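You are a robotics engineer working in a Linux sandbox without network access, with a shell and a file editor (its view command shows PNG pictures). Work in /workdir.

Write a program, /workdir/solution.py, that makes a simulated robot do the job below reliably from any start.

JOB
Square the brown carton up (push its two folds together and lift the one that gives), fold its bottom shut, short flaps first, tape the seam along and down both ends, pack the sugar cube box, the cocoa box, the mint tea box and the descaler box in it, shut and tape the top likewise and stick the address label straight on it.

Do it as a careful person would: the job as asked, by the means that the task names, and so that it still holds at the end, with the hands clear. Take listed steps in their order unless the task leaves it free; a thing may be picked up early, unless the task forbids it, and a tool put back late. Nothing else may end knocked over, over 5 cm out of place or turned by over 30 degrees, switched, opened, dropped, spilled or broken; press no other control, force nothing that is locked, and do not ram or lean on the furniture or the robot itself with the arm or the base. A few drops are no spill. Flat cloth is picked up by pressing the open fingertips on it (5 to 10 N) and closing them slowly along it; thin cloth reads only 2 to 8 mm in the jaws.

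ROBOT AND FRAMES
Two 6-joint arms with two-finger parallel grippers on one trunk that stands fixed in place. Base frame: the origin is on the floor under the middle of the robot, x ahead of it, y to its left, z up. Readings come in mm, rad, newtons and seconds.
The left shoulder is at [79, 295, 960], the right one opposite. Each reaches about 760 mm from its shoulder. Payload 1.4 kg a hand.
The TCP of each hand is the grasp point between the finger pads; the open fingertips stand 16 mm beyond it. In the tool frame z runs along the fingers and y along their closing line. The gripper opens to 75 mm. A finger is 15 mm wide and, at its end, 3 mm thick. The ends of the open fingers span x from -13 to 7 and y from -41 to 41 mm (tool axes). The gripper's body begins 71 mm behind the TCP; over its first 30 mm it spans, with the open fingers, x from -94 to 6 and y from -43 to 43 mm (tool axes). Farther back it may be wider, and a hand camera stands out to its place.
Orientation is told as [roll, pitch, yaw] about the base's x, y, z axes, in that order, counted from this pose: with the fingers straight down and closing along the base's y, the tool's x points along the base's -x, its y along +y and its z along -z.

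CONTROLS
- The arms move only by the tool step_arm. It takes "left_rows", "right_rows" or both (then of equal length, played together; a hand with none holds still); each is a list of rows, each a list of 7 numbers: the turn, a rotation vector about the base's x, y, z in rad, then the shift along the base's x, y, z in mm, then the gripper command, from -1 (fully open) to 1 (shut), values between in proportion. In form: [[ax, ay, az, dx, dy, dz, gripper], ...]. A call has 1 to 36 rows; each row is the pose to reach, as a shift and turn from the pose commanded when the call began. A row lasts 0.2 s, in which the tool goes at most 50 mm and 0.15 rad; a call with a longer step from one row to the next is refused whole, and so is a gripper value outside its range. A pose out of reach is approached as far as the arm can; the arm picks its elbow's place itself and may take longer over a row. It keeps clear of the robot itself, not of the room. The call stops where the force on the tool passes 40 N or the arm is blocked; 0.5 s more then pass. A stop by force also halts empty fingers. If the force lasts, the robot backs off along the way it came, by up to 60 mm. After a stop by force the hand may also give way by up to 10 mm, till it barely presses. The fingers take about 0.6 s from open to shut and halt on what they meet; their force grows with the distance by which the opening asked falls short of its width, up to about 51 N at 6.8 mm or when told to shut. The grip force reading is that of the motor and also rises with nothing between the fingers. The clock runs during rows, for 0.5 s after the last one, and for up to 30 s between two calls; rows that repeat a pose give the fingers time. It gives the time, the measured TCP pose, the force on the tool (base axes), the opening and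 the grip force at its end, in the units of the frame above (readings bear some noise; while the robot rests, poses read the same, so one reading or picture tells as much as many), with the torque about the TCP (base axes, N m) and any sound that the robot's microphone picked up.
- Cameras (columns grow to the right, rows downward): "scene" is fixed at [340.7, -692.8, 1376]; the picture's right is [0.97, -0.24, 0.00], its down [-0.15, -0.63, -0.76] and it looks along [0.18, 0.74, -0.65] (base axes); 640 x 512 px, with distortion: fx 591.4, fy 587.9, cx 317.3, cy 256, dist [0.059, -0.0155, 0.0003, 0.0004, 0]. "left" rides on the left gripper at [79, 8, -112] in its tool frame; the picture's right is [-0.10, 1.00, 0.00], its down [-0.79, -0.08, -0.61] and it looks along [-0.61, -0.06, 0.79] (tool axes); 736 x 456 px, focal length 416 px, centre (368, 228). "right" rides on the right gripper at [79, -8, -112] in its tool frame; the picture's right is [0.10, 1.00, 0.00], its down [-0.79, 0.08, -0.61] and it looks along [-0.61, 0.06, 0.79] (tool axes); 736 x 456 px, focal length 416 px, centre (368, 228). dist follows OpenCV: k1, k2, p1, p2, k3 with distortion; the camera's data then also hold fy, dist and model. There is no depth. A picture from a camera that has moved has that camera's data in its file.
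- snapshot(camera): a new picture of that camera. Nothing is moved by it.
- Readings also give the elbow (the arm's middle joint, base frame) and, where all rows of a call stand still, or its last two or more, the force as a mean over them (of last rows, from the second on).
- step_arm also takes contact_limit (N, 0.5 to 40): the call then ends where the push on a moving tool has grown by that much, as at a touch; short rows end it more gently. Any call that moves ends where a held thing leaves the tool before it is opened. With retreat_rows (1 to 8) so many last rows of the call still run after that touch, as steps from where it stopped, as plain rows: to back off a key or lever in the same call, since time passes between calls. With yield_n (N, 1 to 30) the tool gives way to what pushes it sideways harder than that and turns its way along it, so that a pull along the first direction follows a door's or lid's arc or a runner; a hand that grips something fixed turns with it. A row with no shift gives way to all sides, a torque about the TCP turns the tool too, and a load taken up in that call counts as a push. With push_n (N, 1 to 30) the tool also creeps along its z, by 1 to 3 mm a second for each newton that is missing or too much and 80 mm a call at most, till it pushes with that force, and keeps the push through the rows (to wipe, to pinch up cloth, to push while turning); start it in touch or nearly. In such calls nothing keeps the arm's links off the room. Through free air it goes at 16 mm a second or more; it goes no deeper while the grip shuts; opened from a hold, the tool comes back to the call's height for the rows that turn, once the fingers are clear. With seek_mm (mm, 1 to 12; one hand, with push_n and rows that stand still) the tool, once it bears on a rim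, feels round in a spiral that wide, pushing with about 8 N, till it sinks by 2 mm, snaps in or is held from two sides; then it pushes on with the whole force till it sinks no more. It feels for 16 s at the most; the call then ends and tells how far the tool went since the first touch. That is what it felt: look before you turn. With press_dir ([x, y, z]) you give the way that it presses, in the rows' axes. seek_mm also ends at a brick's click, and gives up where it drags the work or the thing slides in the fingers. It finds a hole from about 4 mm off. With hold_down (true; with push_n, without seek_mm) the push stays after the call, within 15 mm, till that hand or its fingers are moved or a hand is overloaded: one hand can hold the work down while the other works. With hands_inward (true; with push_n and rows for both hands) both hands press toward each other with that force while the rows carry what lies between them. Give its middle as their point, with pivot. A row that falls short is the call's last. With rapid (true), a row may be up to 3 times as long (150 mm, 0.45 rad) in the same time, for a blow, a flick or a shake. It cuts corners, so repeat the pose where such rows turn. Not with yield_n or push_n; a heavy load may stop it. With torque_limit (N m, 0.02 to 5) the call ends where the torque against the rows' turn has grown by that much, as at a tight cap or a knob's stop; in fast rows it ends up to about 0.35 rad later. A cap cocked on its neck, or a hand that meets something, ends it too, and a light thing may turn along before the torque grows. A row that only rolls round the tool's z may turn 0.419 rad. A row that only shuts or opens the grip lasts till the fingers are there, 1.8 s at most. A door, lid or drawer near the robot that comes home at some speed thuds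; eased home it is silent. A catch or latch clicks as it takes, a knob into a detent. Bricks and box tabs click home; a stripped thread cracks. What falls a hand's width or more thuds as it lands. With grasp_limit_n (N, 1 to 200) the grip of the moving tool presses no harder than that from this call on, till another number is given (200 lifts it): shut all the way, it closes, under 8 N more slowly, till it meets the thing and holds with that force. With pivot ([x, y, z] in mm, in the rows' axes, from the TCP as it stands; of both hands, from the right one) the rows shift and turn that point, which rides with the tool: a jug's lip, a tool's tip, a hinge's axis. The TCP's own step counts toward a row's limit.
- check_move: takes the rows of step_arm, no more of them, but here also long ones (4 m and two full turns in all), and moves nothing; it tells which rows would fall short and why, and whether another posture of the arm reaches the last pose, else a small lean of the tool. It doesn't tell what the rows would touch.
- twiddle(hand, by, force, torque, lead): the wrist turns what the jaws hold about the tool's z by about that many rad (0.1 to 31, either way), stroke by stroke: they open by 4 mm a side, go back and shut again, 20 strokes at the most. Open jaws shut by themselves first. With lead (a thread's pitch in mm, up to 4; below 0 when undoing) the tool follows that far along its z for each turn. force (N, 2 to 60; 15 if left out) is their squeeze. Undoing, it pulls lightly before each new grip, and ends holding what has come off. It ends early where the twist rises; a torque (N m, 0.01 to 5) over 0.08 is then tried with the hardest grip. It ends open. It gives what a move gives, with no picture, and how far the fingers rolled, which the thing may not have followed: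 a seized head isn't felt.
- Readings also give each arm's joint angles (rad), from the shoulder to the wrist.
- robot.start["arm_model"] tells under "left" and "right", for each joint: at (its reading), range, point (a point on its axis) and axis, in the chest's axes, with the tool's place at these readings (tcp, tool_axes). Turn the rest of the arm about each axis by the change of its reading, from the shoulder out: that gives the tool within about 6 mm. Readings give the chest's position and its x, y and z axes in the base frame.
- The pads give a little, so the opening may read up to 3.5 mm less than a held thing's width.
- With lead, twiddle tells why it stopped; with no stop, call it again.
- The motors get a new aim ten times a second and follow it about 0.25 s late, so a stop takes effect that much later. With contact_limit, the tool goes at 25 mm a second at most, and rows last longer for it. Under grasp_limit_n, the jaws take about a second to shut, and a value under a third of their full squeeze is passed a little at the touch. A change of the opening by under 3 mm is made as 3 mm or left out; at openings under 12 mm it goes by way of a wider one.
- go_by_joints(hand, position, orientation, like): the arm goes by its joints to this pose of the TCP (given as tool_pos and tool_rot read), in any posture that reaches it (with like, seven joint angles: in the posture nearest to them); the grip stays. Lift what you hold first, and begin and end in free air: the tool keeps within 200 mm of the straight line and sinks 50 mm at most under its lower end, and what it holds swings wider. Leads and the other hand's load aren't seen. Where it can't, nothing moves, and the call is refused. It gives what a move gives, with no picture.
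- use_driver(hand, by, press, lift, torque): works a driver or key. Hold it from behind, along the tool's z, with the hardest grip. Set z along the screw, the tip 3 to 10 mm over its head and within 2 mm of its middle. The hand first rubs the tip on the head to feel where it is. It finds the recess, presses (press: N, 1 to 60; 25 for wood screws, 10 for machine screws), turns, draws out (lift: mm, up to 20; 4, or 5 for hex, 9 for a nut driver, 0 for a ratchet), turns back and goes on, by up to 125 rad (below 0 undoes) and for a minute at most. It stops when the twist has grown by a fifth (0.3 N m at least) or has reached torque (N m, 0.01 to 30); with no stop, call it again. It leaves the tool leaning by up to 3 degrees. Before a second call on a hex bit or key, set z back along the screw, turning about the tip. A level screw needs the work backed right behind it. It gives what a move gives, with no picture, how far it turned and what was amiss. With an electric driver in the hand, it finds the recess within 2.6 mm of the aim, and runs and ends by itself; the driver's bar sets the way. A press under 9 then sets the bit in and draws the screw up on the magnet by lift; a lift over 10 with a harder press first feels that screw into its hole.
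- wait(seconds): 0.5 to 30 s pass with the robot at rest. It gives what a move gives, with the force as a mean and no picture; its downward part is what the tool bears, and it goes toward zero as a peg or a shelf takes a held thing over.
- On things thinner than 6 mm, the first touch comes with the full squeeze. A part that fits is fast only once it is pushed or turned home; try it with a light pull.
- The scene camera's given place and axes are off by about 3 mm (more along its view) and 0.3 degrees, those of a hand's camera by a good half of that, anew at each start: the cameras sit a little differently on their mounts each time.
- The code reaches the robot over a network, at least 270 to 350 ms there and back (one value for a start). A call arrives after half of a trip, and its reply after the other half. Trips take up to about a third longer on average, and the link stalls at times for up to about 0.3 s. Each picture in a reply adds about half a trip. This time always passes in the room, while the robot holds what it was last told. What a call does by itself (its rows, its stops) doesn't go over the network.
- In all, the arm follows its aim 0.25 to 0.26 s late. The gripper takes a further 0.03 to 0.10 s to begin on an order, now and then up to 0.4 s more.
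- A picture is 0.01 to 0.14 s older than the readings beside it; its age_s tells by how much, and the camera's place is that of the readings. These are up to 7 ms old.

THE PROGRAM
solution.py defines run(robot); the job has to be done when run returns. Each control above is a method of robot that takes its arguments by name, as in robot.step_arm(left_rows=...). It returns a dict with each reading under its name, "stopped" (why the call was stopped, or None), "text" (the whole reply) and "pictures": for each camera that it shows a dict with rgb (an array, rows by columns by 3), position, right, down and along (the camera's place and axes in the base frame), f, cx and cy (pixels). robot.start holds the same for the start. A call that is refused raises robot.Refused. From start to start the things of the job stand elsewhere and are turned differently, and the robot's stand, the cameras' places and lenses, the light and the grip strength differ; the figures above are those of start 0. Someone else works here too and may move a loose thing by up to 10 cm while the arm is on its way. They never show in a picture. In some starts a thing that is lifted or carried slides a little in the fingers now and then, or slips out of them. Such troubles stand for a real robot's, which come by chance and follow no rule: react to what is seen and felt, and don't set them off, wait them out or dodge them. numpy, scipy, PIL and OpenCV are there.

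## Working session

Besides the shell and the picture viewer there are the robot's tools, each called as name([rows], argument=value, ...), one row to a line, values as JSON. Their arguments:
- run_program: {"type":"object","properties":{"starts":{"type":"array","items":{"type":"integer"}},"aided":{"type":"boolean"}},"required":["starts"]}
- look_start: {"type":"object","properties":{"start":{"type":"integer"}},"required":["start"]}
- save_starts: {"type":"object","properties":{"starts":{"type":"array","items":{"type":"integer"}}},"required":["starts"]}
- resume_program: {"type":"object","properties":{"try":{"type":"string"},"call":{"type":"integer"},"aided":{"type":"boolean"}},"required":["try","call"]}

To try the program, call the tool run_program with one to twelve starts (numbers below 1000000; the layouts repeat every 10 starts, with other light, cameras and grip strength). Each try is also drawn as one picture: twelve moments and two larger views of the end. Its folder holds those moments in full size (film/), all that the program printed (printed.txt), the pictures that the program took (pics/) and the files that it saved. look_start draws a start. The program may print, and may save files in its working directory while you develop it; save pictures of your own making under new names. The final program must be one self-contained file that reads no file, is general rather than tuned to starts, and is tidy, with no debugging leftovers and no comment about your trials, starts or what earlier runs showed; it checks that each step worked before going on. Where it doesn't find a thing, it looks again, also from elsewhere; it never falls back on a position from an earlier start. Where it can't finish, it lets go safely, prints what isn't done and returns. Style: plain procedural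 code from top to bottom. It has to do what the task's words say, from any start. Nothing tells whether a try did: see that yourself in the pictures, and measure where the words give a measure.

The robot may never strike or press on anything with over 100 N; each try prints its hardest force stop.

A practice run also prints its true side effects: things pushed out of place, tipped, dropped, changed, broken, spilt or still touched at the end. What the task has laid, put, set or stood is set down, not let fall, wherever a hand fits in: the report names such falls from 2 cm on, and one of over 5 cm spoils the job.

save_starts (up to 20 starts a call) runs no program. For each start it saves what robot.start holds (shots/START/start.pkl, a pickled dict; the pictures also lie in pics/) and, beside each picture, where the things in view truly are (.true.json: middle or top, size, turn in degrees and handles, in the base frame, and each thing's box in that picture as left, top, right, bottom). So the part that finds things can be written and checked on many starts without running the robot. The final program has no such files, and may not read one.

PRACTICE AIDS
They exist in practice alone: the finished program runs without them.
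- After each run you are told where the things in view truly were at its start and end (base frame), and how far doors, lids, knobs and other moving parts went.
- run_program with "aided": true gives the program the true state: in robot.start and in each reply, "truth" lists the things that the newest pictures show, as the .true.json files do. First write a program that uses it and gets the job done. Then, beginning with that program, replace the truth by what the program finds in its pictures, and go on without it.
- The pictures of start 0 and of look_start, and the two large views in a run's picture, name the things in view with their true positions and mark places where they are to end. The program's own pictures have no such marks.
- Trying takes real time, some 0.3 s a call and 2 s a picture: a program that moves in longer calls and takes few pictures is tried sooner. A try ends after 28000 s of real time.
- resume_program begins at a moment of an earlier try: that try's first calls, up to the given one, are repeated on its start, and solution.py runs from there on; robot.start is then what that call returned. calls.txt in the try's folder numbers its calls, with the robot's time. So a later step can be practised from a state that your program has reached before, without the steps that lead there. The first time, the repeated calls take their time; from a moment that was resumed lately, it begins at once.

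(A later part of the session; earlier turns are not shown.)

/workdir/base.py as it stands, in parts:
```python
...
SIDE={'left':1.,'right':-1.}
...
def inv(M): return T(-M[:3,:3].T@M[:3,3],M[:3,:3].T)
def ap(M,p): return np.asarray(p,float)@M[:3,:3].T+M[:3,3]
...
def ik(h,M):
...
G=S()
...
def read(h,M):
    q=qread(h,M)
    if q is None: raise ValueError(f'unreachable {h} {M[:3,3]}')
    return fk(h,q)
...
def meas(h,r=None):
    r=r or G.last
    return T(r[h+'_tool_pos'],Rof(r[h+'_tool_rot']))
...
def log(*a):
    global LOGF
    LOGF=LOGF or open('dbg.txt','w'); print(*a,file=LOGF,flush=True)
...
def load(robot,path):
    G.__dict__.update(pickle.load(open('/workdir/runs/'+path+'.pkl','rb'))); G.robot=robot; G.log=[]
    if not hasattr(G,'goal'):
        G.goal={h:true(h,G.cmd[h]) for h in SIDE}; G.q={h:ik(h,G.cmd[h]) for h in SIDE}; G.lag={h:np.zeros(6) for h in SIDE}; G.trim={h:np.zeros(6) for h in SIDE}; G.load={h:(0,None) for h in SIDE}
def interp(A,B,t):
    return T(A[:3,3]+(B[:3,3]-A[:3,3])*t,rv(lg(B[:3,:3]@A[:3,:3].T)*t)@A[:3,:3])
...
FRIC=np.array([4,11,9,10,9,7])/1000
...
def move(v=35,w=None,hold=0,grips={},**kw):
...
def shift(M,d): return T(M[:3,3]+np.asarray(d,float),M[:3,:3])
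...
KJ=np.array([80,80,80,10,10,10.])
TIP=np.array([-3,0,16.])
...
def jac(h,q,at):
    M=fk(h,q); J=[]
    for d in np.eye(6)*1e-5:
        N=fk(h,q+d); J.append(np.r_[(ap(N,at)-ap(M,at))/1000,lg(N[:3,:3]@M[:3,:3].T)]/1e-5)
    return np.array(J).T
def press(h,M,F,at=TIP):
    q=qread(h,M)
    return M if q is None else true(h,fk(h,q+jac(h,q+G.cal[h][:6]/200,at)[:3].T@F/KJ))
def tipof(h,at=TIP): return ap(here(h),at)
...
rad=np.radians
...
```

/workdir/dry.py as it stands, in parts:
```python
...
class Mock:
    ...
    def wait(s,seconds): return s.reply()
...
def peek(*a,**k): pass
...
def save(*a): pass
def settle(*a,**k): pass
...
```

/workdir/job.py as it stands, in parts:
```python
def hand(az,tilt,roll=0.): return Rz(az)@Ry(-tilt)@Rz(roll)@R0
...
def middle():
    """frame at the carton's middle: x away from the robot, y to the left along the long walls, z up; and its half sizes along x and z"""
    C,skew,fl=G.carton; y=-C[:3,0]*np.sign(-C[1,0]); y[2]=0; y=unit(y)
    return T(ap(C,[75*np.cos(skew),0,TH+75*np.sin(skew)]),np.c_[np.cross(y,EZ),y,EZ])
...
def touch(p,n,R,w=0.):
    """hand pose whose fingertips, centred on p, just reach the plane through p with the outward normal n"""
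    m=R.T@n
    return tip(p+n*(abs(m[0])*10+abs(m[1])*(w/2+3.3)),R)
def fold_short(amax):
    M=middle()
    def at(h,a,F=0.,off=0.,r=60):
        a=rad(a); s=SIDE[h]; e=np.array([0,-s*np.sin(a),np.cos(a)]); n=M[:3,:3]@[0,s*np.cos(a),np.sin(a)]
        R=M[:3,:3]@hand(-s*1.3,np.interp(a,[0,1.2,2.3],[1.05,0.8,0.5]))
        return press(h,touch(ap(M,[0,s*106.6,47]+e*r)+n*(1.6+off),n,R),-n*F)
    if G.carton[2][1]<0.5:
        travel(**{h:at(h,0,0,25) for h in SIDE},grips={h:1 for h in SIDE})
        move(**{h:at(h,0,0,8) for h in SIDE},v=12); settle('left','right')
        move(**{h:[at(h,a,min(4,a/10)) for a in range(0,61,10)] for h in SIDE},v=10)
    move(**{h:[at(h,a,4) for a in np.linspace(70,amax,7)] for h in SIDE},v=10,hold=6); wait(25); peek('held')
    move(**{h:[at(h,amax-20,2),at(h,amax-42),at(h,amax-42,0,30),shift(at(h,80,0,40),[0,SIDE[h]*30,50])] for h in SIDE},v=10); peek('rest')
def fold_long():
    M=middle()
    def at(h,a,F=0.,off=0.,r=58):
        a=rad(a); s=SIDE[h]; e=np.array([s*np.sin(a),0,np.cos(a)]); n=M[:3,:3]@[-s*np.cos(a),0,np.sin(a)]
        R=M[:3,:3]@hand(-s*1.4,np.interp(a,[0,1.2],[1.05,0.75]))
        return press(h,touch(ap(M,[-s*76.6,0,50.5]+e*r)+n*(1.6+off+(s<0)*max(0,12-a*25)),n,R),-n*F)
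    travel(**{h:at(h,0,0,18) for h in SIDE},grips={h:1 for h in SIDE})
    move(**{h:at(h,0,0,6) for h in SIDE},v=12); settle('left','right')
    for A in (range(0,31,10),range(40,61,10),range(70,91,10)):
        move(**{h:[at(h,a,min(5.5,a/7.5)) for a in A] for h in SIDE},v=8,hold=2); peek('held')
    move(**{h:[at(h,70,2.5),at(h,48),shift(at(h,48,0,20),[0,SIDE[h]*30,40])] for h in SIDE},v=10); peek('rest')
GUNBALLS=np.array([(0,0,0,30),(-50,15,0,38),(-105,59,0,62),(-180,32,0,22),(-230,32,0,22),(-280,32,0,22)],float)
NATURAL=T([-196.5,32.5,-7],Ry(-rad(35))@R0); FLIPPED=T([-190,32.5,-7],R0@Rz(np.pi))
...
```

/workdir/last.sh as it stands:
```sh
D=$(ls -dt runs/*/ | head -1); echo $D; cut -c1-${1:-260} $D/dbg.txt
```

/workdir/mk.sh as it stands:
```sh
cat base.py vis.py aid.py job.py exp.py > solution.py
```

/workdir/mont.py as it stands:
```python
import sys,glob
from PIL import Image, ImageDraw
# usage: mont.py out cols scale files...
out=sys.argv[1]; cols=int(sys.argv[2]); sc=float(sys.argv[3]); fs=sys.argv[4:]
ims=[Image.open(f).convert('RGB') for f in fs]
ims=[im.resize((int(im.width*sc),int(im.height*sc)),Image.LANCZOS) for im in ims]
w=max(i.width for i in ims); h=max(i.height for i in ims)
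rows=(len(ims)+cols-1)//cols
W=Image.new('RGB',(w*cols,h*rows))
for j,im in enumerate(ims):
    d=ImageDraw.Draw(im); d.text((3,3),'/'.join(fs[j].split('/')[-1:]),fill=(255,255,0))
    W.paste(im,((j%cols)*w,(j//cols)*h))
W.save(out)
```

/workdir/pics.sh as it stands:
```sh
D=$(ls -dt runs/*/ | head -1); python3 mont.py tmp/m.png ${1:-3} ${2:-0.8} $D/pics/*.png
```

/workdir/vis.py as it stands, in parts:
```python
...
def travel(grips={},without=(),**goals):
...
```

resume_program(try="041_start2", call=128, aided=true)

```text
start 2: the program ran to its end; ended at 368 s after 20 calls; force stops 0; side effects: none; picture: runs/044_start2/film.png
truly, at the start (base frame, mm): brown carton middle [455.0, 44.0, 752.0], turned -90.0 degrees; sugar cube box middle [360.0, 244.0, 768.0], turned 0.0 degrees; brown carton inside top [410.0, 44.0, 828.0], turned -90.0 degrees; cocoa box middle [360.0, 344.0, 770.0], turned 0.0 degrees; mint tea box middle [485.0, 244.0, 770.0], turned 0.0 degrees; descaler box middle [485.0, 344.0, 765.0], turned 0.0 degrees; address label middle [614.0, 269.0, 825.0], turned -90.0 degrees; brown carton front bottom flap middle [366.0, 44.0, 752.0], turned to 0.0 degrees (shut 90.0, open 0.0); brown carton left bottom flap middle [370.0, 74.0, 758.0], turned to 0.0 degrees (shut 90.0, open 0.0); brown carton back bottom flap middle [366.0, -106.0, 761.0], turned to 0.0 degrees (shut 90.0, open 0.0); brown carton right bottom flap middle [370.0, -136.0, 754.0], turned to -0.0 degrees (shut 90.0, open 0.0); brown carton left wall middle [455.0, 74.0, 758.0], turned to 2.0 degrees (shut 90.0, open 0.0); brown carton back wall middle [455.0, -106.0, 761.0], turned to 178.0 degrees (shut 90.0, open 0.0); brown carton right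 wall middle [455.0, -136.0, 754.0], turned to 2.0 degrees (shut 90.0, open 0.0); brown carton left top flap middle [540.0, 74.0, 758.0], turned to 0.0 degrees (shut 90.0, open 0.0); brown carton front top flap middle [544.0, 44.0, 752.0], turned to 0.0 degrees (shut 90.0, open 0.0)
truly, at the end (base frame, mm): brown carton middle [367.0, 0.0, 876.0], turned -115.0 degrees; sugar cube box middle [360.0, 244.0, 768.0], turned 0.0 degrees; brown carton inside top [437.0, -32.0, 921.0], turned -115.0 degrees; cocoa box middle [360.0, 344.0, 770.0], turned 0.0 degrees; mint tea box middle [485.0, 244.0, 770.0], turned 0.0 degrees; descaler box middle [485.0, 344.0, 765.0], turned 0.0 degrees; address label middle [614.0, 269.0, 825.0], turned -90.0 degrees; brown carton front bottom flap middle [372.0, -2.0, 965.0], turned to 6.7 degrees (shut 90.0, open 0.0); brown carton back bottom flap middle [503.0, -64.0, 965.0], turned to 6.1 degrees (shut 90.0, open 0.0); brown carton right bottom flap middle [409.0, -96.0, 930.0], turned to 80.4 degrees (shut 90.0, open 0.0); brown carton left bottom flap middle [465.0, 31.0, 931.0], turned to 78.2 degrees (shut 90.0, open 0.0); brown carton back wall middle [506.0, -66.0, 876.0], turned to 90.9 degrees (shut 90.0, open 0.0); brown carton right wall middle [393.0, -130.0, 876.0], turned to 89.1 degrees (shut 90.0, open 0.0); brown carton left wall middle [481.0, 64.0, 876.0], turned to 89.1 degrees (shut 90.0, open 0.0); brown carton front top flap middle [367.0, 0.0, 788.0], turned to -0.6 degrees (shut 90.0, open 0.0); brown carton back top flap middle [506.0, -65.0, 788.0], turned to 1.3 degrees (shut 90.0, open 0.0)
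truly, parts that move: brown carton front bottom flap turns from 90 (shut) to 0 (open) degrees: 0 at the start, 0 to 18.4 on the way, 6.7 at the end; brown carton left bottom flap turns from 90 (shut) to 0 (open) degrees: 0 at the start, 0 to 129.5 on the way, 78.2 at the end; brown carton back bottom flap turns from 90 (shut) to 0 (open) degrees: 0 at the start, 0 to 17.6 on the way, 6.1 at the end; brown carton right bottom flap turns from 90 (shut) to 0 (open) degrees: -0 at the start, -0 to 133.7 on the way, 80.4 at the end; brown carton left wall turns from 90 (shut) to 0 (open) degrees: 2 at the start, 2 to 90.7 on the way, 89.1 at the end; brown carton back wall turns from 90 (shut) to 0 (open) degrees: 178 at the start, 89.3 to 178 on the way, 90.9 at the end; brown carton right wall turns from 90 (shut) to 0 (open) degrees: 2 at the start, 2 to 90.7 on the way, 89.1 at the end; brown carton left top flap turns from 90 (shut) to 0 (open) degrees: 0 at the start, 0 to 0 on the way, -0 at the end
SAVED short call 134
SAVED long call 148
```

```bash
cd /workdir; sh last.sh; sh pics.sh 4 0.6
```

```text
runs/044_start2/
   TRUE  mid [426.8 -25.  876.4] u [  -1.2 -100.     0. ] w [  -0.1   -0.  -100. ] skew 91 flaps [ 0. 61.  0. 59.  2. -0. -0. -0.] 11 0.8
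#130 t=312.3 L [427.2  46.5 906. ] e=[ 10.3 -15.6  18.8] r=[-4.1 -3.  -1. ] F=[-3.5  0.4  1.8] w=0.0/42.1; R [422.3 -94.1 902.9] e=[ 7.3 16.1 14.4] r=[ 3.6 -2.8  1.2] F=[-3.7  0.3  1.5] w=0.0/42.0; 
   TRUE held mid [428.4 -25.  876.4] u [  -1.3 -100.     0. ] w [  -0.   -0. -100.] skew 91 flaps [  0. 134.   0. 130.   1.  -0.   2.  -0.] 12 0.8
#133 t=343.6 L [ 424.2   72.9 1041.7] e=[ 0.1 -0.4  1.7] r=[ 0.1 -0.2 -0.3] F=[-1.  -0.3 -2.5] w=0.0/41.8; R [ 420.7 -122.5 1040.4] e=[-1.7  0.8  0.4] r=[-0.1 -0.2 -0. ] F=[ 0.6  0.7 -1.2] w=0.0/41.9; 
   TRUE rest mid [428.3 -24.9 876.3] u [  -1.3 -100.     0. ] w [   0.1   -0.  -100. ] skew 91 flaps [ 0. 81.  0. 78.  1. -0.  2. -0.] 10 0.9
travel left 1 lack 0
travel right 1 lack 0
#137 t=350.3 L [336.8  -8.4 992.5] e=[-0.8  0.2  2.3] r=[-0.4 -0.4 -0.1] F=[-4.5  1.9 -2.5] w=0.0/41.9; R [526.7 -40.5 987.3] e=[ 0.9  0.8 -2.9] r=[ 0.1 -0.1 -0. ] F=[7.5 0.7 2. ] w=0.0/41.7; 
   settled 2 ('left', array([1.1, 0.3, 0.6])) ('right', array([ 0.7, -0.3,  1.9]))
#141 t=357.2 L [363.4  -8.2 988.8] e=[-26.   -5.6   4.9] r=[-1.7  5.2 -3.1] F=[-9.7  3.1  1. ] w=0.0/41.4; R [491.8 -47.  991. ] e=[35.3 -7.2 18.6] r=[ 0.6 -9.3 -1.6] F=[ 7.3 -0.9  1.8] w=0.0/41.8; 
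   TRUE held mid [427.3 -28.3 876.4] u [ -8.8 -99.6  -0.1] w [   0.     0.1 -100. ] skew 90 flaps [13. 81. 16. 79.  1. -0.  1. -0.] 12 0.8
#143 t=360.2 L [365.8  -8.6 980. ] e=[-37.7 -11.1  27.1] r=[-3.9  6.6 -3.2] F=[-11.6   3.6   8.3] w=0.0/41.1; R [491.8 -47.9 989.1] e=[62.1 -0.9 43.9] r=[  3.  -17.   -1.6] F=[13.1 -0.2  6.5] w=0.0/41.3; 
   TRUE held mid [428.6 -28.4 876.3] u [ -9.4 -99.6   0. ] w [   0.1   -0.  -100. ] skew 90 flaps [15. 81. 17. 80.  0. -0.  2. -0.] 10 0.6
#145 t=363.1 L [373.  -13.5 963.4] e=[-22.2 -17.2  46.3] r=[-5.8  2.  -2.5] F=[-10.    3.3  15.6] w=0.0/41.0; R [503.2 -48.6 988.7] e=[70.8  2.1 70.9] r=[  4.7 -20.5  -1.7] F=[10.  -1.8 11.1] w=0.0/41.0; 
   TRUE held mid [439.7 -29.5 875.8] u [ -9.5 -99.5  -0.1] w [   0.     0.1 -100. ] skew 90 flaps [18. 81. 18. 81. -8. -0. 10. -0.] 11 0.7
#147 t=367.4 L [ 372.7   17.5 1035.6] e=[-0.8 -2.1  0.3] r=[-0.3  0.5 -0.5] F=[-1.7 -1.7 -3.1] w=0.0/41.3; R [ 479.2  -69.9 1040.2] e=[-0.2 -0.6  3.8] r=[ 0.2 -0.5 -0.1] F=[-5.9  0.3 -4.1] w=0.0/41.7; 
   TRUE rest mid [437.  -32.9 876.3] u [-41.2 -91.1   0.1] w [  -0.1   -0.  -100. ] skew 89 flaps [ 7. 80.  6. 78. -1. -0.  1. -0.] 10 0.7
```

View /workdir/tmp/m.png

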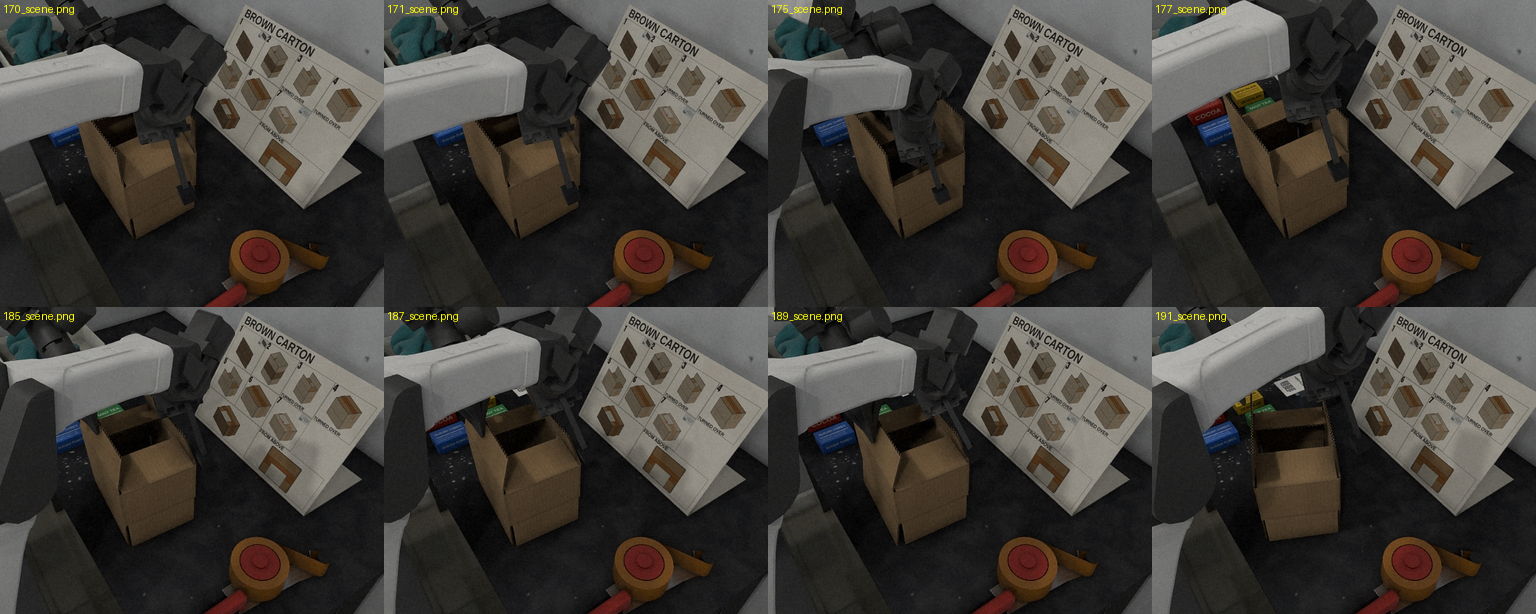

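```bash
cd /workdir; grep -H "flaps \[" runs/*/dbg.txt | sed -E 's/runs\/([0-9]+)_start.\/dbg.txt: +TRUE/\1/; s/mid \[.*skew/skew/' | awk '{k=$0; sub(/ [0-9]+ [0-9.]+$/,"",k); if(k!=p) print k; p=k}' | grep -E " [3-9][0-9]\.| 1[0-9][0-9]\.|-[2-9][0-9]\." | head -70; grep -l "flap" runs/*/dbg.txt | head -30
```

```text
041 90 skew 91 flaps [ 0. 59.  0. 60. -0. -0.  1. -0.]
041 130 skew 91 flaps [  0. 103.   0.  99.  -0.  -0.   1.  -0.]
041 rest skew 91 flaps [ 0. 61.  0. 59.  2. -0. -0. -0.]
041  skew 91 flaps [ 0. 61.  0. 59.  2. -0. -0. -0.]
042  skew 91 flaps [ 0. 61.  0. 59.  2. -0. -0. -0.]
042 held 0 skew 91 flaps [  0. 102.   0. 100.   2.  -0.   0.  -0.]
042 rest skew 91 flaps [ 0. 61.  0. 59.  1. -0.  1. -0.]
042 held 10 skew 91 flaps [  0. 102.   0. 100.   1.  -0.   1.  -0.]
042 rest skew 91 flaps [ 0. 61.  0. 59.  1. -0.  1. -0.]
042 held 30 skew 91 flaps [  0. 102.   0. 101.   1.  -0.   1.  -0.]
042 rest skew 91 flaps [ 0. 61.  0. 60.  1. -0.  1. -0.]
042 held 60 skew 90 flaps [  0. 102.   0. 101.   1.  -0.   1.  -0.]
042 rest skew 90 flaps [ 0. 61.  0. 60.  1. -0.  1. -0.]
042 held 150 skew 90 flaps [  0. 103.   0. 101.   1.  -0.   1.  -0.]
042 rest skew 90 flaps [ 0. 61.  0. 60.  1. -0.  1. -0.]
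042 held 300 skew 90 flaps [  0. 104.   0. 103.   0.  -0.   1.  -0.]
042 rest skew 90 flaps [ 0. 62.  0. 62.  0. -0.  1. -0.]
042  skew 90 flaps [ 0. 62.  0. 62.  0. -0.  1. -0.]
043  skew 91 flaps [ 0. 61.  0. 59.  2. -0. -0. -0.]
043 held skew 91 flaps [  0. 127.   0. 124.   1.  -0.   2.  -0.]
043 rest skew 91 flaps [ 0. 72.  0. 70.  1. -0.  2. -0.]
043 held skew 90 flaps [ 8. 72.  8. 70.  1. -0.  1. -0.]
043 held skew 90 flaps [ 8. 72.  8. 71. -1. -0.  2. -0.]
043 held skew 90 flaps [  9.  72.   8.  71. -10.  -0.  12.  -0.]
043 rest skew 89 flaps [ 1. 71.  0. 70. -0. -0.  1. -0.]
043  skew 89 flaps [ 1. 71.  0. 70. -0. -0.  1. -0.]
044  skew 91 flaps [ 0. 61.  0. 59.  2. -0. -0. -0.]
044 held skew 91 flaps [  0. 134.   0. 130.   1.  -0.   2.  -0.]
044 rest skew 91 flaps [ 0. 81.  0. 78.  1. -0.  2. -0.]
044 held skew 90 flaps [13. 81. 16. 79.  1. -0.  1. -0.]
044 held skew 90 flaps [15. 81. 17. 80.  0. -0.  2. -0.]
044 held skew 90 flaps [18. 81. 18. 81. -8. -0. 10. -0.]
044 rest skew 89 flaps [ 7. 80.  6. 78. -1. -0.  1. -0.]
runs/012_start2/dbg.txt
runs/018_start2/dbg.txt
runs/019_start2/dbg.txt
runs/020_start2/dbg.txt
runs/022_start2/dbg.txt
runs/029_start2/dbg.txt
runs/030_start2/dbg.txt
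runs/031_start2/dbg.txt
runs/032_start2/dbg.txt
runs/033_start2/dbg.txt
runs/034_start2/dbg.txt
runs/035_start2/dbg.txt
runs/036_start2/dbg.txt
runs/037_start2/dbg.txt
runs/038_start2/dbg.txt
runs/039_start2/dbg.txt
runs/040_start2/dbg.txt
runs/041_start2/dbg.txt
runs/042_start2/dbg.txt
runs/043_start2/dbg.txt
runs/044_start2/dbg.txt
```

```bash
cd /workdir; grep -H "skew" runs/03[0-9]*/dbg.txt | sed -E 's/runs\/([0-9]+)_start.\/dbg.txt: +TRUE/\1/; s/mid \[.*skew/skew/; s/flaps.*//' | uniq | head -70; cat runs/041_start2/dbg.txt | cut -c1-200
```

```text
030 held skew 87 
030 rest skew 25 
030 mid skew 32 
030 held skew 32 
030 rest skew 32 
030 later skew 32 
031 held skew 85 
031 rest skew 31 
031 mid skew 2 
031 held skew 2 
031 rest skew 3 
031 later skew 3 
032  skew 31 
032 mid skew 84 
032 held skew 135 
032 rest skew 92 
032 later skew 92 
033  skew 92 
033 clamped skew 89 
033 half skew 79 
033 turned skew 77 
033 down skew 76 
033 rest skew 62 
034  skew 92 
034 clamped skew 90 
034 0 skew 89 
034 2 skew 91 
034 4 skew 90 
034 6 skew 90 
034 8 skew 90 
034 10 skew 89 
034 down skew 89 
034 rest skew 55 
035  skew 92 
035 clamped skew 90 
runs/035_start2/dbg.txt:start skew 90 [array([-109.6,    3.4,  132.1]), array([-109.2,   -8.6,   85.6]), array([103.5,  -5.2,  86. ]), array([103.4,   6.7, 132.5])] [-2.   9.6  2. ] [ 1.8 -8.9 -0.3]
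runs/035_start2/dbg.txt:15 skew 88 [array([-105.8,    4.3,  133. ]), array([-107.1,   -8.2,   86.7]), array([105.8,  -4.9,  86.7]), array([107.3,   6.9, 133.2])] [ 2.4  7.8 -5.6] [ 0.9 -8.5 -5.5]
runs/035_start2/dbg.txt:30 skew 88 [array([-105. ,    5. ,  132.9]), array([-106.6,   -7.5,   86.6]), array([106.4,  -5.4,  86.2]), array([108.1,   6.2, 132.8])] [ 3.6  6.7 -5.7] [ 3.  -8.3 -2.8]
runs/035_start2/dbg.txt:45 skew 88 [array([-104.3,    5.1,  132.9]), array([-106.1,   -7.4,   86.6]), array([106.5,  -4.9,  86.8]), array([108.4,   6.6, 133.3])] [ 3.   7.8 -4.7] [ 3.  -8.4 -4.4]
runs/035_start2/dbg.txt:w skew 88 [array([-104.4,    5.1,  132.4]), array([-106. ,   -7.5,   86.1]), array([106.5,  -5. ,  86.6]), array([108.2,   6.5, 133.2])] [ 2.7  7.8 -3.9] [ 2.1 -8.3 -2.8]
runs/035_start2/dbg.txt:4 skew 88 [array([-104.8,    5.4,  132.2]), array([-106.5,   -7.2,   85.9]), array([106.4,  -4.6,  86.7]), array([107.8,   6.5, 133.3])] [-0.5  8.1 -2.8] [-0.3 -7.8 -2. ]
runs/035_start2/dbg.txt:9 skew 88 [array([-105.6,    5.3,  132.8]), array([-107.2,   -7.3,   86.5]), array([105.7,  -4.4,  87. ]), array([106.8,   6.7, 133.7])] [-0.6  7.  -4. ] [ 2.3 -7.3 -3.3]
runs/035_start2/dbg.txt:14 skew 88 [array([-104.9,    5.6,  132.7]), array([-106.5,   -7.1,   86.4]), array([106.4,  -4.3,  87. ]), array([107.7,   6.8, 133.7])] [ 0.4  7.6 -5.4] [-0.6 -5.5 -4.2]
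runs/035_start2/dbg.txt:18 skew 88 [array([-105.2,    6. ,  132.2]), array([-106.8,   -6.6,   85.9]), array([106.4,  -4. ,  87.3]), array([107.7,   7. , 134. ])] [ 0.   7.2 -4.2] [-1.1 -4.9 -3.7]
runs/035_start2/dbg.txt:22 skew 63 [array([-18.1,  38.3, 179.4]), array([-36. ,   8.7, 146.1]), array([147.7,  -6.9,  82.6]), array([164.3,  21.6, 117.5])] [ 0.1  1.4 -6.6] [ 1.2 -1.9 -2.3]
runs/035_start2/dbg.txt:27 skew 80 [array([-51.1,  34.6, 209.1]), array([-53.1,   2.6, 173.3]), array([126.4,   1.5, 177.5]), array([125.6,  33.5, 213.3])] [-0.4  0.2 -2.9] [ 2.2 -0.2 -2. ]
runs/035_start2/dbg.txt:32 skew 80 [array([-51. ,  35.5, 213.5]), array([-53.1,   0.7, 180.6]), array([126.1,  -0.8, 183.5]), array([125.2,  34. , 216.5])] [ 4.7 -0.8 -2.7] [-0.9  0.1 -2. ]
runs/035_start2/dbg.txt:36 skew 80 [array([-49.9,  35.5, 215.8]), array([-52.2,  -1.7, 185.5]), array([126.1,  -2.2, 191. ]), array([124.9,  35.1, 221.3])] [ 3.8  0.1 -3.5] [-5.3  1.4 -1. ]
runs/035_start2/dbg.txt:40 skew 80 [array([-49.9,  36.2, 219. ]), array([-52.3,  -3.4, 191.9]), array([126.6,  -4. , 196.3]), array([125.5,  35.3, 223.9])] [-1.3  0.3 -2.9] [-7.6  1.8  0.1]
runs/035_start2/dbg.txt:45 skew 80 [array([-49.9,  37. , 220.4]), array([-52.3,  -4.5, 196.4]), array([125.8,  -5.8, 200.6]), array([124.7,  35.4, 225.2])] [-6.3 -0.2 -0.4] [-4.7  0.7  0.4]
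runs/035_start2/dbg.txt:50 skew 80 [array([-49.8,  37.2, 221.2]), array([-52.2,  -5.9, 200.3]), array([126.1,  -7.4, 203. ]), array([125. ,  35.8, 223.9])] [-4.8  0.1  0.2] [-3.3  0.4  1.4]
035 rest skew 80 
036  skew 92 
036 clamped skew 90 
runs/036_start2/dbg.txt:start skew 90 [array([-109.7,    4.9,  131.9]), array([-109.5,   -7.1,   85.4]), array([103.3,  -5.1,  84.8]), array([103.2,   7. , 131.3])] [-0.1  9.2  1.3] [ 1.  -9.5  1. ] [ 0.2 -0.2  5. ] [-0.6 -0.5 -5.1]
runs/036_start2/dbg.txt:45 skew 88 [array([-105.1,    6.3,  132.2]), array([-106.6,   -6.2,   85.8]), array([106.5,  -5.1,  85.7]), array([107.8,   6.7, 132.3])] [ 3.   6.8 -3.7] [ 2.5 -8.5 -3.7] [0.5 1.5 4.9] [-0.6  0.3 -4.7]
runs/036_start2/dbg.txt:75 skew 88 [array([-104.6,    6.8,  132.8]), array([-106.2,   -5.6,   86.5]), array([106.6,  -5. ,  85.9]), array([108. ,   6.5, 132.5])] [ 1.3  8.  -4.1] [ 3.3 -7.7 -3.2] [0.7 1.4 4.8] [-0.5 -0.  -4.8]
runs/036_start2/dbg.txt:105 skew 87 [array([-102.7,    7.5,  132.5]), array([-105.2,   -5. ,   86.2]), array([107.5,  -5.5,  85.7]), array([109.6,   5.9, 132.3])] [ 0.1  8.  -3.2] [-1.2 -6.4 -3.7] [0.8 1.4 4.8] [-0.6 -0.2 -4.7]
runs/036_start2/dbg.txt:9 skew 88 [array([-104.3,    7. ,  131.2]), array([-106.1,   -5.6,   84.9]), array([106.6,  -4.5,  85.4]), array([107.8,   6.9, 132. ])] [-6.5  9.5  1.6] [-4.5 -7.   2.7] [1.  0.7 4.7] [-1.  -1.1 -4.3]
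runs/036_start2/dbg.txt:11 skew 88 [array([-103.3,    7.2,  132.6]), array([-105.5,   -5.5,   86.3]), array([107.3,  -4.3,  85.8]), array([109.1,   7. , 132.4])] [-0.4  7.6 -4. ] [ 0.3 -6.6 -3.1] [1.1 1.7 4.6] [-1.  -0.3 -4.3]
runs/036_start2/dbg.txt:14 skew 88 [array([-104.5,    7.1,  132.5]), array([-106.2,   -5.3,   86.2]), array([106.3,  -4.3,  86.1]), array([107.6,   6.9, 132.8])] [ 3.9  7.9 -4.7] [-1.2 -8.5  0.2] [0.9 1.3 4.7] [-1.2 -0.6 -4.1]
runs/036_start2/dbg.txt:16 skew 88 [array([-104.8,    7.1,  132.1]), array([-106.4,   -5.4,   85.7]), array([106.2,  -4.1,  86.2]), array([107.3,   7.2, 132.8])] [-0.2  8.6 -2.8] [-0.9 -7.2 -1.8] [1.2 1.3 4.6] [-1.1 -0.7 -4.1]
runs/036_start2/dbg.txt:18 skew 88 [array([-104.5,    7.6,  131.6]), array([-106.3,   -5. ,   85.3]), array([106.4,  -4.1,  86.3]), array([107.7,   7.2, 133. ])] [-0.1  8.  -4.2] [ 0.1 -7.2 -1.8] [1.5 1.4 4.5] [-1.  -0.6 -4. ]
runs/036_start2/dbg.txt:20 skew 88 [array([-105.4,    7.7,  132.2]), array([-106.8,   -4.9,   85.9]), array([105.9,  -4.1,  86.5]), array([106.9,   7.2, 133.2])] [ 1.3  8.  -6.1] [ 1.3 -7.7 -3.1] [1.3 1.  4.6] [-1.2 -1.  -3.9]
runs/036_start2/dbg.txt:22 skew 81 [array([-55.4,  64.8, 224.2]), array([-61.8,  36.1, 186.3]), array([115.8,  10. , 189.9]), array([119.3,  39. , 228. ])] [-2.8 -0.4 -1.6] [-0.2  0.7 -0.8] [0.2 0.7 0.4] [-0.6 -0.3 -1.1]
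runs/036_start2/dbg.txt:25 skew 81 [array([-54.6,  63.9, 228.2]), array([-61.2,  33.7, 191.5]), array([115.3,   9.5, 194.1]), array([119. ,  39.6, 231.3])] [ 0.  -0.2 -3.6] [ 1.4  0.5 -3.7] [-0.1  0.7  0.2] [-0.5 -0.9 -0.9]
runs/036_start2/dbg.txt:27 skew 81 [array([-53.8,  64.2, 230.4]), array([-60.7,  32.6, 194.9]), array([115.1,   8.2, 197. ]), array([119. ,  40.2, 232.5])] [ 4.2 -0.9 -3.5] [-0.8  1.5 -1.8] [-0.1  0.7 -0. ] [-0.5 -0.1 -0.8]
runs/036_start2/dbg.txt:29 skew 81 [array([-55.1,  64.6, 232.8]), array([-62.1,  31.7, 198.5]), array([114.6,   7.5, 203. ]), array([118.5,  40.4, 237.8])] [ 0.7 -0.4 -2.2] [ 0.1 -0.5 -1.9] [-0.3  0.6  0.2] [-0.5 -0.9 -0.7]
036 rest skew 81 
037  skew 92 
   TRUE  mid [430.  -22.5 876.3] u [  -1.8 -100.    -0. ] w [   0.1    0.  -100. ] skew 91 flaps [ 0. -0.  0. -0.  1. -0.  0. -0.] 11 0.9
travel left 1 lack 0
travel right 1 lack 0
#114 t=256.2 L [428.8 115.  981.2] e=[ 0.5  0.7 -2.4] r=[0.1 0.3 0.2] F=[-1.5  1.6  1.9] w=0.0/40.7; R [ 422.8 -159.6  980.5] e=[-0.7 -0.6 -3.2] r=[-0.1  0.5 -0. ] F=[ 4.5 -1.8  0.3] w=0.0/41.9; 
   settled 2 ('left', array([0.2, 0.3, 0.1])) ('right', array([-0.2,  0.7,  1. ]))
#118 t=263.1 L [436.2  79.1 974.9] e=[ 8.5 15.5  4.7] r=[ 2.  -1.5  2.9] F=[-3.4  6.  -1.6] w=0.0/41.5; R [ 432.2 -125.6  970.8] e=[  7.5 -17.2   0.6] r=[-2.9 -1.6 -2.9] F=[-1.3 -6.8  1.8] w=0.0/41.3;
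   TRUE 45 mid [429.5 -24.6 876.4] u [  -1.3 -100.    -0.1] w [  -0.     0.1 -100. ] skew 91 flaps [ 0. 21.  0. -0.  1. -0.  0. -0.] 11 0.8
#120 t=266.2 L [438.2  54.7 958. ] e=[10.3 10.4 16.4] r=[ 0.5 -3.1  1.8] F=[-4.4  6.5  2.8] w=0.0/41.1; R [ 434.2 -101.7  955.1] e=[  8.7 -12.6  13.5] r=[-1.3 -2.6 -2. ] F=[-2.2 -5.8  3.9] w=0.0/41.8;
   TRUE 90 mid [430.9 -24.6 876.4] u [  -1.3 -100.    -0. ] w [  -0.1    0.  -100. ] skew 91 flaps [ 0. 59.  0. 60. -0. -0.  1. -0.] 12 0.8
#122 t=268.9 L [438.8  46.9 932.6] e=[10.3 -0.1 21.6] r=[-1.1 -3.5  0.5] F=[-0.8  1.5  4.1] w=0.0/41.7; R [435.1 -93.3 929.8] e=[ 9.1 -1.4 18.7] r=[ 0.7 -3.3 -0.6] F=[-2.6 -3.5  3.4] w=0.0/41.4; 
   TRUE 130 mid [430.9 -24.5 876.4] u [  -1.3 -100.     0. ] w [  -0.1   -0.  -100. ] skew 91 flaps [  0. 103.   0.  99.  -0.  -0.   1.  -0.] 12 0.8
#125 t=284.2 L [428.8  74.8 998.4] e=[ 0.7 -0.3  1.4] r=[-0.2 -0.4 -0. ] F=[ 3.7 -1.3 -0.8] w=0.0/41.8; R [ 423.6 -119.1  996.6] e=[-1.1  0.8 -0.4] r=[-0.3  0.  -0. ] F=[ 0.8  2.4 -1.7] w=0.0/41.7; 
   TRUE rest mid [426.8 -25.  876.4] u [  -1.2 -100.     0. ] w [  -0.   -0. -100.] skew 91 flaps [ 0. 61.  0. 59.  2. -0. -0. -0.] 12 0.7
   TRUE  mid [426.8 -25.  876.4] u [  -1.2 -100.     0. ] w [  -0.   -0. -100.] skew 91 flaps [ 0. 61.  0. 59.  2. -0. -0. -0.] 12 0.7
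```

```bash
cd /workdir; python3 - <<'E'
s=open('job.py').read()
s=s.replace("np.interp(a,[0,1.2,2.3],[1.05,0.8,0.5])","np.interp(a,[0,1.2,2.3,2.65],[1.05,0.8,0.5,0.3])")
s=s.replace("[at(h,a,4) for a in np.linspace(70,amax,7)] for h in SIDE},v=10,hold=6); wait(25)","[at(h,a,0.5+a/30) for a in np.linspace(70,amax,9)] for h in SIDE},v=10,hold=2); wait(6)")
s=s.replace("[at(h,amax-20,2),at(h,amax-42),at(h,amax-42,0,30),","[at(h,amax-15,3.5),at(h,amax-30,2),at(h,0.6*amax),at(h,0.6*amax,0,30),")
s=s.replace("min(5.5,a/7.5)","0.7+a/18")
open('job.py','w').write(s)
E
cat > exp.py <<'E'
def run(robot):
    load(robot,'041_start2/st_short'); peek()
    fold_short(152); save('short'); fold_long(); save('long')
E
sh mk.sh; python3 dry.py
```

```text
dry ok, calls 138 worst (0.3930520278475724, 'right', 137, array([ 0.3,  0.5,  1. ,  1.1,  0.8, -0.9]))
```

resume_program(try="041_start2", call=128, aided=true)

```text
start 2: the program ran to its end; ended at 351 s after 20 calls; force stops 0; side effects: none; picture: runs/045_start2/film.png
truly, at the start (base frame, mm): brown carton middle [455.0, 44.0, 752.0], turned -90.0 degrees; sugar cube box middle [360.0, 244.0, 768.0], turned 0.0 degrees; brown carton inside top [410.0, 44.0, 828.0], turned -90.0 degrees; cocoa box middle [360.0, 344.0, 770.0], turned 0.0 degrees; mint tea box middle [485.0, 244.0, 770.0], turned 0.0 degrees; descaler box middle [485.0, 344.0, 765.0], turned 0.0 degrees; address label middle [614.0, 269.0, 825.0], turned -90.0 degrees; brown carton front bottom flap middle [366.0, 44.0, 752.0], turned to 0.0 degrees (shut 90.0, open 0.0); brown carton left bottom flap middle [370.0, 74.0, 758.0], turned to 0.0 degrees (shut 90.0, open 0.0); brown carton back bottom flap middle [366.0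, -106.0, 761.0], turned to 0.0 degrees (shut 90.0, open 0.0); brown carton right bottom flap middle [370.0, -136.0, 754.0], turned to -0.0 degrees (shut 90.0, open 0.0); brown carton left wall middle [455.0, 74.0, 758.0], turned to 2.0 degrees (shut 90.0, open 0.0); brown carton back wall middle [455.0, -106.0, 761.0], turned to 178.0 degrees (shut 90.0, open 0.0); brown carton right wall middle [455.0, -136.0, 754.0], turned to 2.0 degrees (shut 90.0, open 0.0); brown carton left top flap middle [540.0, 74.0, 758.0], turned to 0.0 degrees (shut 90.0, open 0.0); brown carton front top flap middle [544.0, 44.0, 752.0], turned to 0.0 degrees (shut 90.0, open 0.0)
truly, at the end (base frame, mm): brown carton middle [362.0, -5.0, 876.0], turned -104.0 degrees; sugar cube box middle [360.0, 244.0, 768.0], turned 0.0 degrees; brown carton inside top [437.0, -24.0, 921.0], turned -104.0 degrees; cocoa box middle [360.0, 344.0, 770.0], turned 0.0 degrees; mint tea box middle [485.0, 244.0, 770.0], turned 0.0 degrees; descaler box middle [485.0, 344.0, 765.0], turned 0.0 degrees; address label middle [614.0, 269.0, 825.0], turned -90.0 degrees; brown carton front bottom flap middle [368.0, -7.0, 965.0], turned to 9.0 degrees (shut 90.0, open 0.0); brown carton back bottom flap middle [500.0, -43.0, 964.0], turned to 16.5 degrees (shut 90.0, open 0.0); brown carton right bottom flap middle [420.0, -92.0, 919.0], turned to 96.9 degrees (shut 90.0, open 0.0); brown carton left bottom flap middle [453.0, 42.0, 919.0], turned to 96.5 degrees (shut 90.0, open 0.0); brown carton back wall middle [511.0, -45.0, 876.0], turned to 90.8 degrees (shut 90.0, open 0.0); brown carton right wall middle [410.0, -129.0, 876.0], turned to 89.2 degrees (shut 90.0, open 0.0); brown carton left wall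 middle [463.0, 78.0, 876.0], turned to 89.2 degrees (shut 90.0, open 0.0); brown carton front top flap middle [362.0, -5.0, 788.0], turned to -0.7 degrees (shut 90.0, open 0.0); brown carton back top flap middle [510.0, -45.0, 788.0], turned to 0.9 degrees (shut 90.0, open 0.0)
truly, parts that move: brown carton front bottom flap turns from 90 (shut) to 0 (open) degrees: 0 at the start, 0 to 22.5 on the way, 9 at the end; brown carton left bottom flap turns from 90 (shut) to 0 (open) degrees: 0 at the start, 0 to 160.8 on the way, 96.5 at the end; brown carton back bottom flap turns from 90 (shut) to 0 (open) degrees: 0 at the start, 0 to 36.9 on the way, 16.5 at the end; brown carton right bottom flap turns from 90 (shut) to 0 (open) degrees: -0 at the start, -0 to 161.4 on the way, 96.9 at the end; brown carton left wall turns from 90 (shut) to 0 (open) degrees: 2 at the start, 2 to 92.4 on the way, 89.2 at the end; brown carton back wall turns from 90 (shut) to 0 (open) degrees: 178 at the start, 87.6 to 178 on the way, 90.8 at the end; brown carton right wall turns from 90 (shut) to 0 (open) degrees: 2 at the start, 2 to 92.4 on the way, 89.2 at the end; brown carton left top flap turns from 90 (shut) to 0 (open) degrees: 0 at the start, 0 to 0 on the way, -0 at the end
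SAVED short call 134
SAVED long call 148
```

```bash
cd /workdir; sh last.sh; sh pics.sh 4 0.6
```

```text
runs/045_start2/
   TRUE  mid [426.8 -25.  876.4] u [  -1.2 -100.     0. ] w [  -0.1   -0.  -100. ] skew 91 flaps [ 0. 61.  0. 59.  2. -0. -0. -0.] 11 0.8
#130 t=312.7 L [423.3  65.7 889.2] e=[  6.3 -17.9  10.9] r=[-4.2 -2.4 -1.3] F=[-5.9  1.4 -0. ] w=0.0/42.1; R [ 420.4 -111.2  889. ] e=[ 5.8 20.1  9.6] r=[ 4.3 -2.1  1.3] F=[-5.7  0.2  0.7] w=0.0/42.0; 
   TRUE held mid [427.8 -25.5 876.4] u [  -1.4 -100.     0. ] w [  -0.1   -0.  -100. ] skew 90 flaps [  0. 161.   0. 161.   1.  -0.   1.  -0.] 12 0.8
#133 t=325.7 L [ 424.4   73.  1042.2] e=[ 0.3 -0.3  2.2] r=[ 0.1 -0.4  0. ] F=[-1.3 -1.6 -1.6] w=0.0/41.9; R [ 421.3 -122.5 1042.2] e=[-1.1  0.8  2.2] r=[-0.2 -0.3  0.1] F=[5.4 1.3 1.4] w=0.0/41.3; 
   TRUE rest mid [427.5 -25.5 876.4] u [  -1.4 -100.    -0.1] w [   0.     0.1 -100. ] skew 90 flaps [ 0. 97.  0. 97.  1. -0.  1. -0.] 10 0.9
travel left 1 lack 0
travel right 1 lack 0
#137 t=332.6 L [336.2  -8.7 992.8] e=[-0.6  0.3  2.6] r=[-0.4 -0.4 -0. ] F=[-3.9  2.1 -1.8] w=0.0/41.3; R [525.2 -41.9 988.5] e=[ 0.2  0.2 -1.8] r=[-0.1  0.1 -0.2] F=[6.3 0.6 2.2] w=0.0/41.8; 
   settled 2 ('left', array([ 0.3, -0.3,  1.3])) ('right', array([-0.7,  0.2,  1.3]))
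#141 t=339.8 L [361.3 -10.5 988.6] e=[-20.2  -4.3   3. ] r=[-1.   4.1 -2.5] F=[-6.7  2.2  0.8] w=0.0/41.4; R [493.9 -44.4 991.8] e=[28.  -4.  12.9] r=[ 0.3 -7.5 -0.8] F=[11.3  0.5  2.7] w=0.0/41.0; 
   TRUE held mid [427.2 -28.1 876.5] u [ -9.6 -99.5  -0.1] w [  -0.     0.1 -100. ] skew 92 flaps [11. 97. 15. 97.  1. -0.  1. -0.] 12 0.8
#143 t=342.7 L [366.9 -13.1 973. ] e=[-33.8 -11.2  14.9] r=[-3.2  5.9 -3.3] F=[-10.7   3.7   3.5] w=0.0/41.4; R [478.5 -43.5 982.5] e=[42.2  1.7 30.2] r=[  2.9 -11.6  -0.4] F=[9.7 0.3 5. ] w=0.0/41.9; 
   TRUE held mid [429.9 -28.4 876.3] u [ -9.6 -99.5  -0.1] w [   0.1    0.1 -100. ] skew 92 flaps [18. 97. 29. 97. -1. -0.  3. -0.] 10 0.8
#145 t=345.6 L [365.2 -11.5 945. ] e=[-28.8 -15.3  28.8] r=[-4.2  4.7 -2.8] F=[-6.   0.7 11.8] w=0.0/41.4; R [485.  -42.2 968.1] e=[54.   9.6 51.1] r=[  4.7 -15.2  -0.3] F=[ 7.1 -0.1  7. ] w=0.0/41.0; 
   TRUE held mid [435.7 -28.9 876. ] u [ -9.9 -99.5   0.1] w [  -0.2   -0.1 -100. ] skew 92 flaps [22. 97. 37. 97. -5. -0.  7. -0.] 12 0.8
#147 t=349.9 L [ 373.4   18.4 1034.8] e=[ 0.7 -0.6 -0.5] r=[ 0.3  0.3 -0.3] F=[ 2.8 -2.1 -1.2] w=0.0/42.0; R [ 478.9  -70.  1038.8] e=[ 0.4 -0.1  2.4] r=[ 0.1 -0.4  0.3] F=[-9.3 -0.9 -4.5] w=0.0/41.6; 
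   TRUE rest mid [436.5 -25.2 876.4] u [-24.7 -96.9  -0.1] w [   0.     0.1 -100. ] skew 89 flaps [ 9. 97. 16. 96. -1. -0.  1. -0.] 10 0.6
```

View /workdir/tmp/m.png

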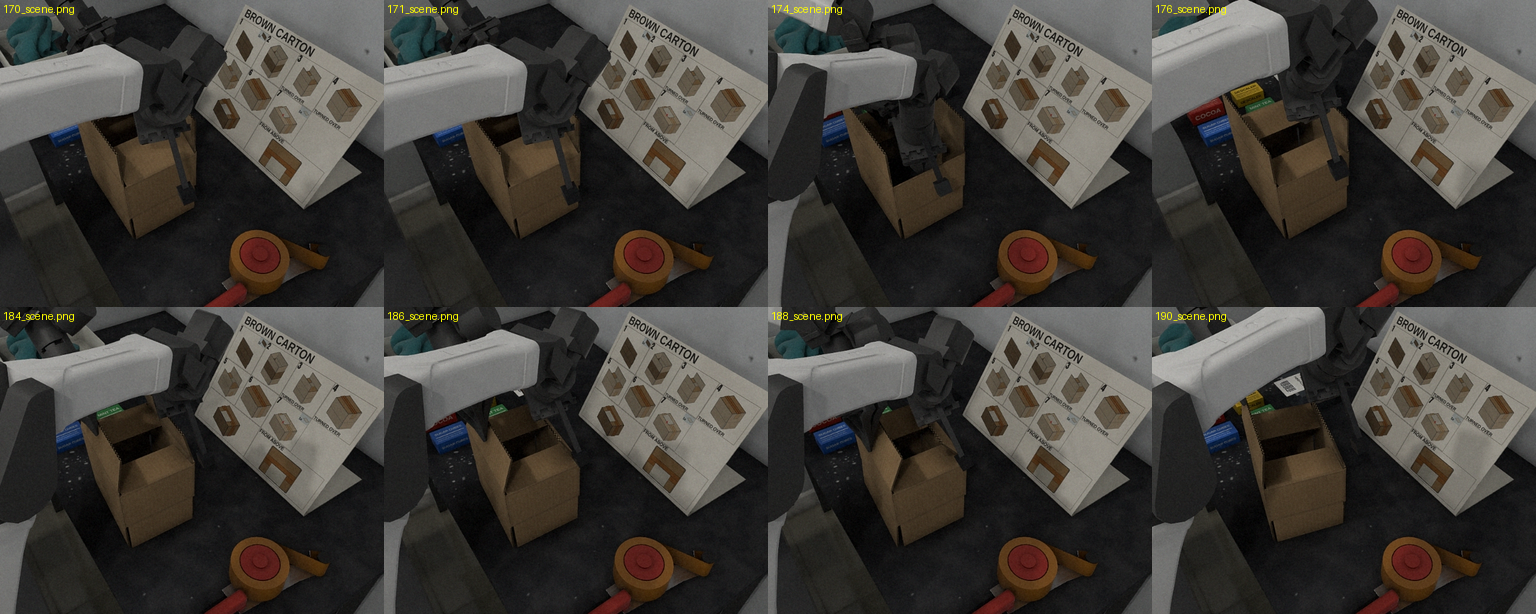

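```bash
cd /workdir; python3 - <<'E'
s=open('job.py').read()
a=s.index('def fold_long'); b=s.index('GUNBALLS=')
s=s[:a]+'''def pushes(h,at=TIP):
    """the force that the hand exerts at this point, from how far its joints trail their command"""
    q=ik(h,meas(h)); J=jac(h,q,at)[:3]; e=ik(h,G.cmd[h])-q-G.lag[h]-G.trim[h]
    return np.linalg.lstsq(J.T/KJ[:,None]/FRIC[:,None],e/FRIC,rcond=None)[0]
def fold_long():
    M=middle()
    def at(h,a,F=0.,off=0.,r=60):
        a=rad(a); s=SIDE[h]; e=np.array([s*np.sin(a),0,np.cos(a)]); n=M[:3,:3]@[-s*np.cos(a),0,np.sin(a)]
        R=M[:3,:3]@hand(-1.0 if s>0 else 1.4,np.interp(a,[0,1.2],[1.05,0.75]))
        shank=(s<0)*np.interp(a,[0.3,0.8],[1,0])
        return press(h,touch(ap(M,[-s*76.6,25*shank,50.5]+e*r)+n*(1.6+off+shank*np.interp(a,[0,0.5],[11,2])),n,R),-n*F)
    travel(**{h:at(h,0,0,18) for h in SIDE},grips={h:1 for h in SIDE})
    move(**{h:at(h,0,0,6) for h in SIDE},v=12); settle('left','right')
    for A in ((0,),(5,10),(20,30),(40,50),(60,70),(80,90)):
        move(**{h:[at(h,a,np.interp(a,[0,10,90],[3,5.5,7])) for a in A] for h in SIDE},v=8,hold=2,quiet=True); peek('held %d'%A[-1])
        log(*[(ap(inv(M),tipof(h)),pushes(h)) for h in SIDE])
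    move(**{h:[at(h,70,3),at(h,50),shift(at(h,50,0,20),[0,SIDE[h]*30,40])] for h in SIDE},v=10); peek('rest')
'''+s[b:]
open('job.py','w').write(s)
E
cat > exp.py <<'E'
def run(robot):
    load(robot,'045_start2/st_short'); peek()
    fold_long(); save('long')
E
sh mk.sh; python3 dry.py
```

```text
dry ok, calls 144 worst (0.39012114502141193, 'right', 143, array([ 0.3,  0.5,  1. ,  1.1,  0.9, -0.9]))
```

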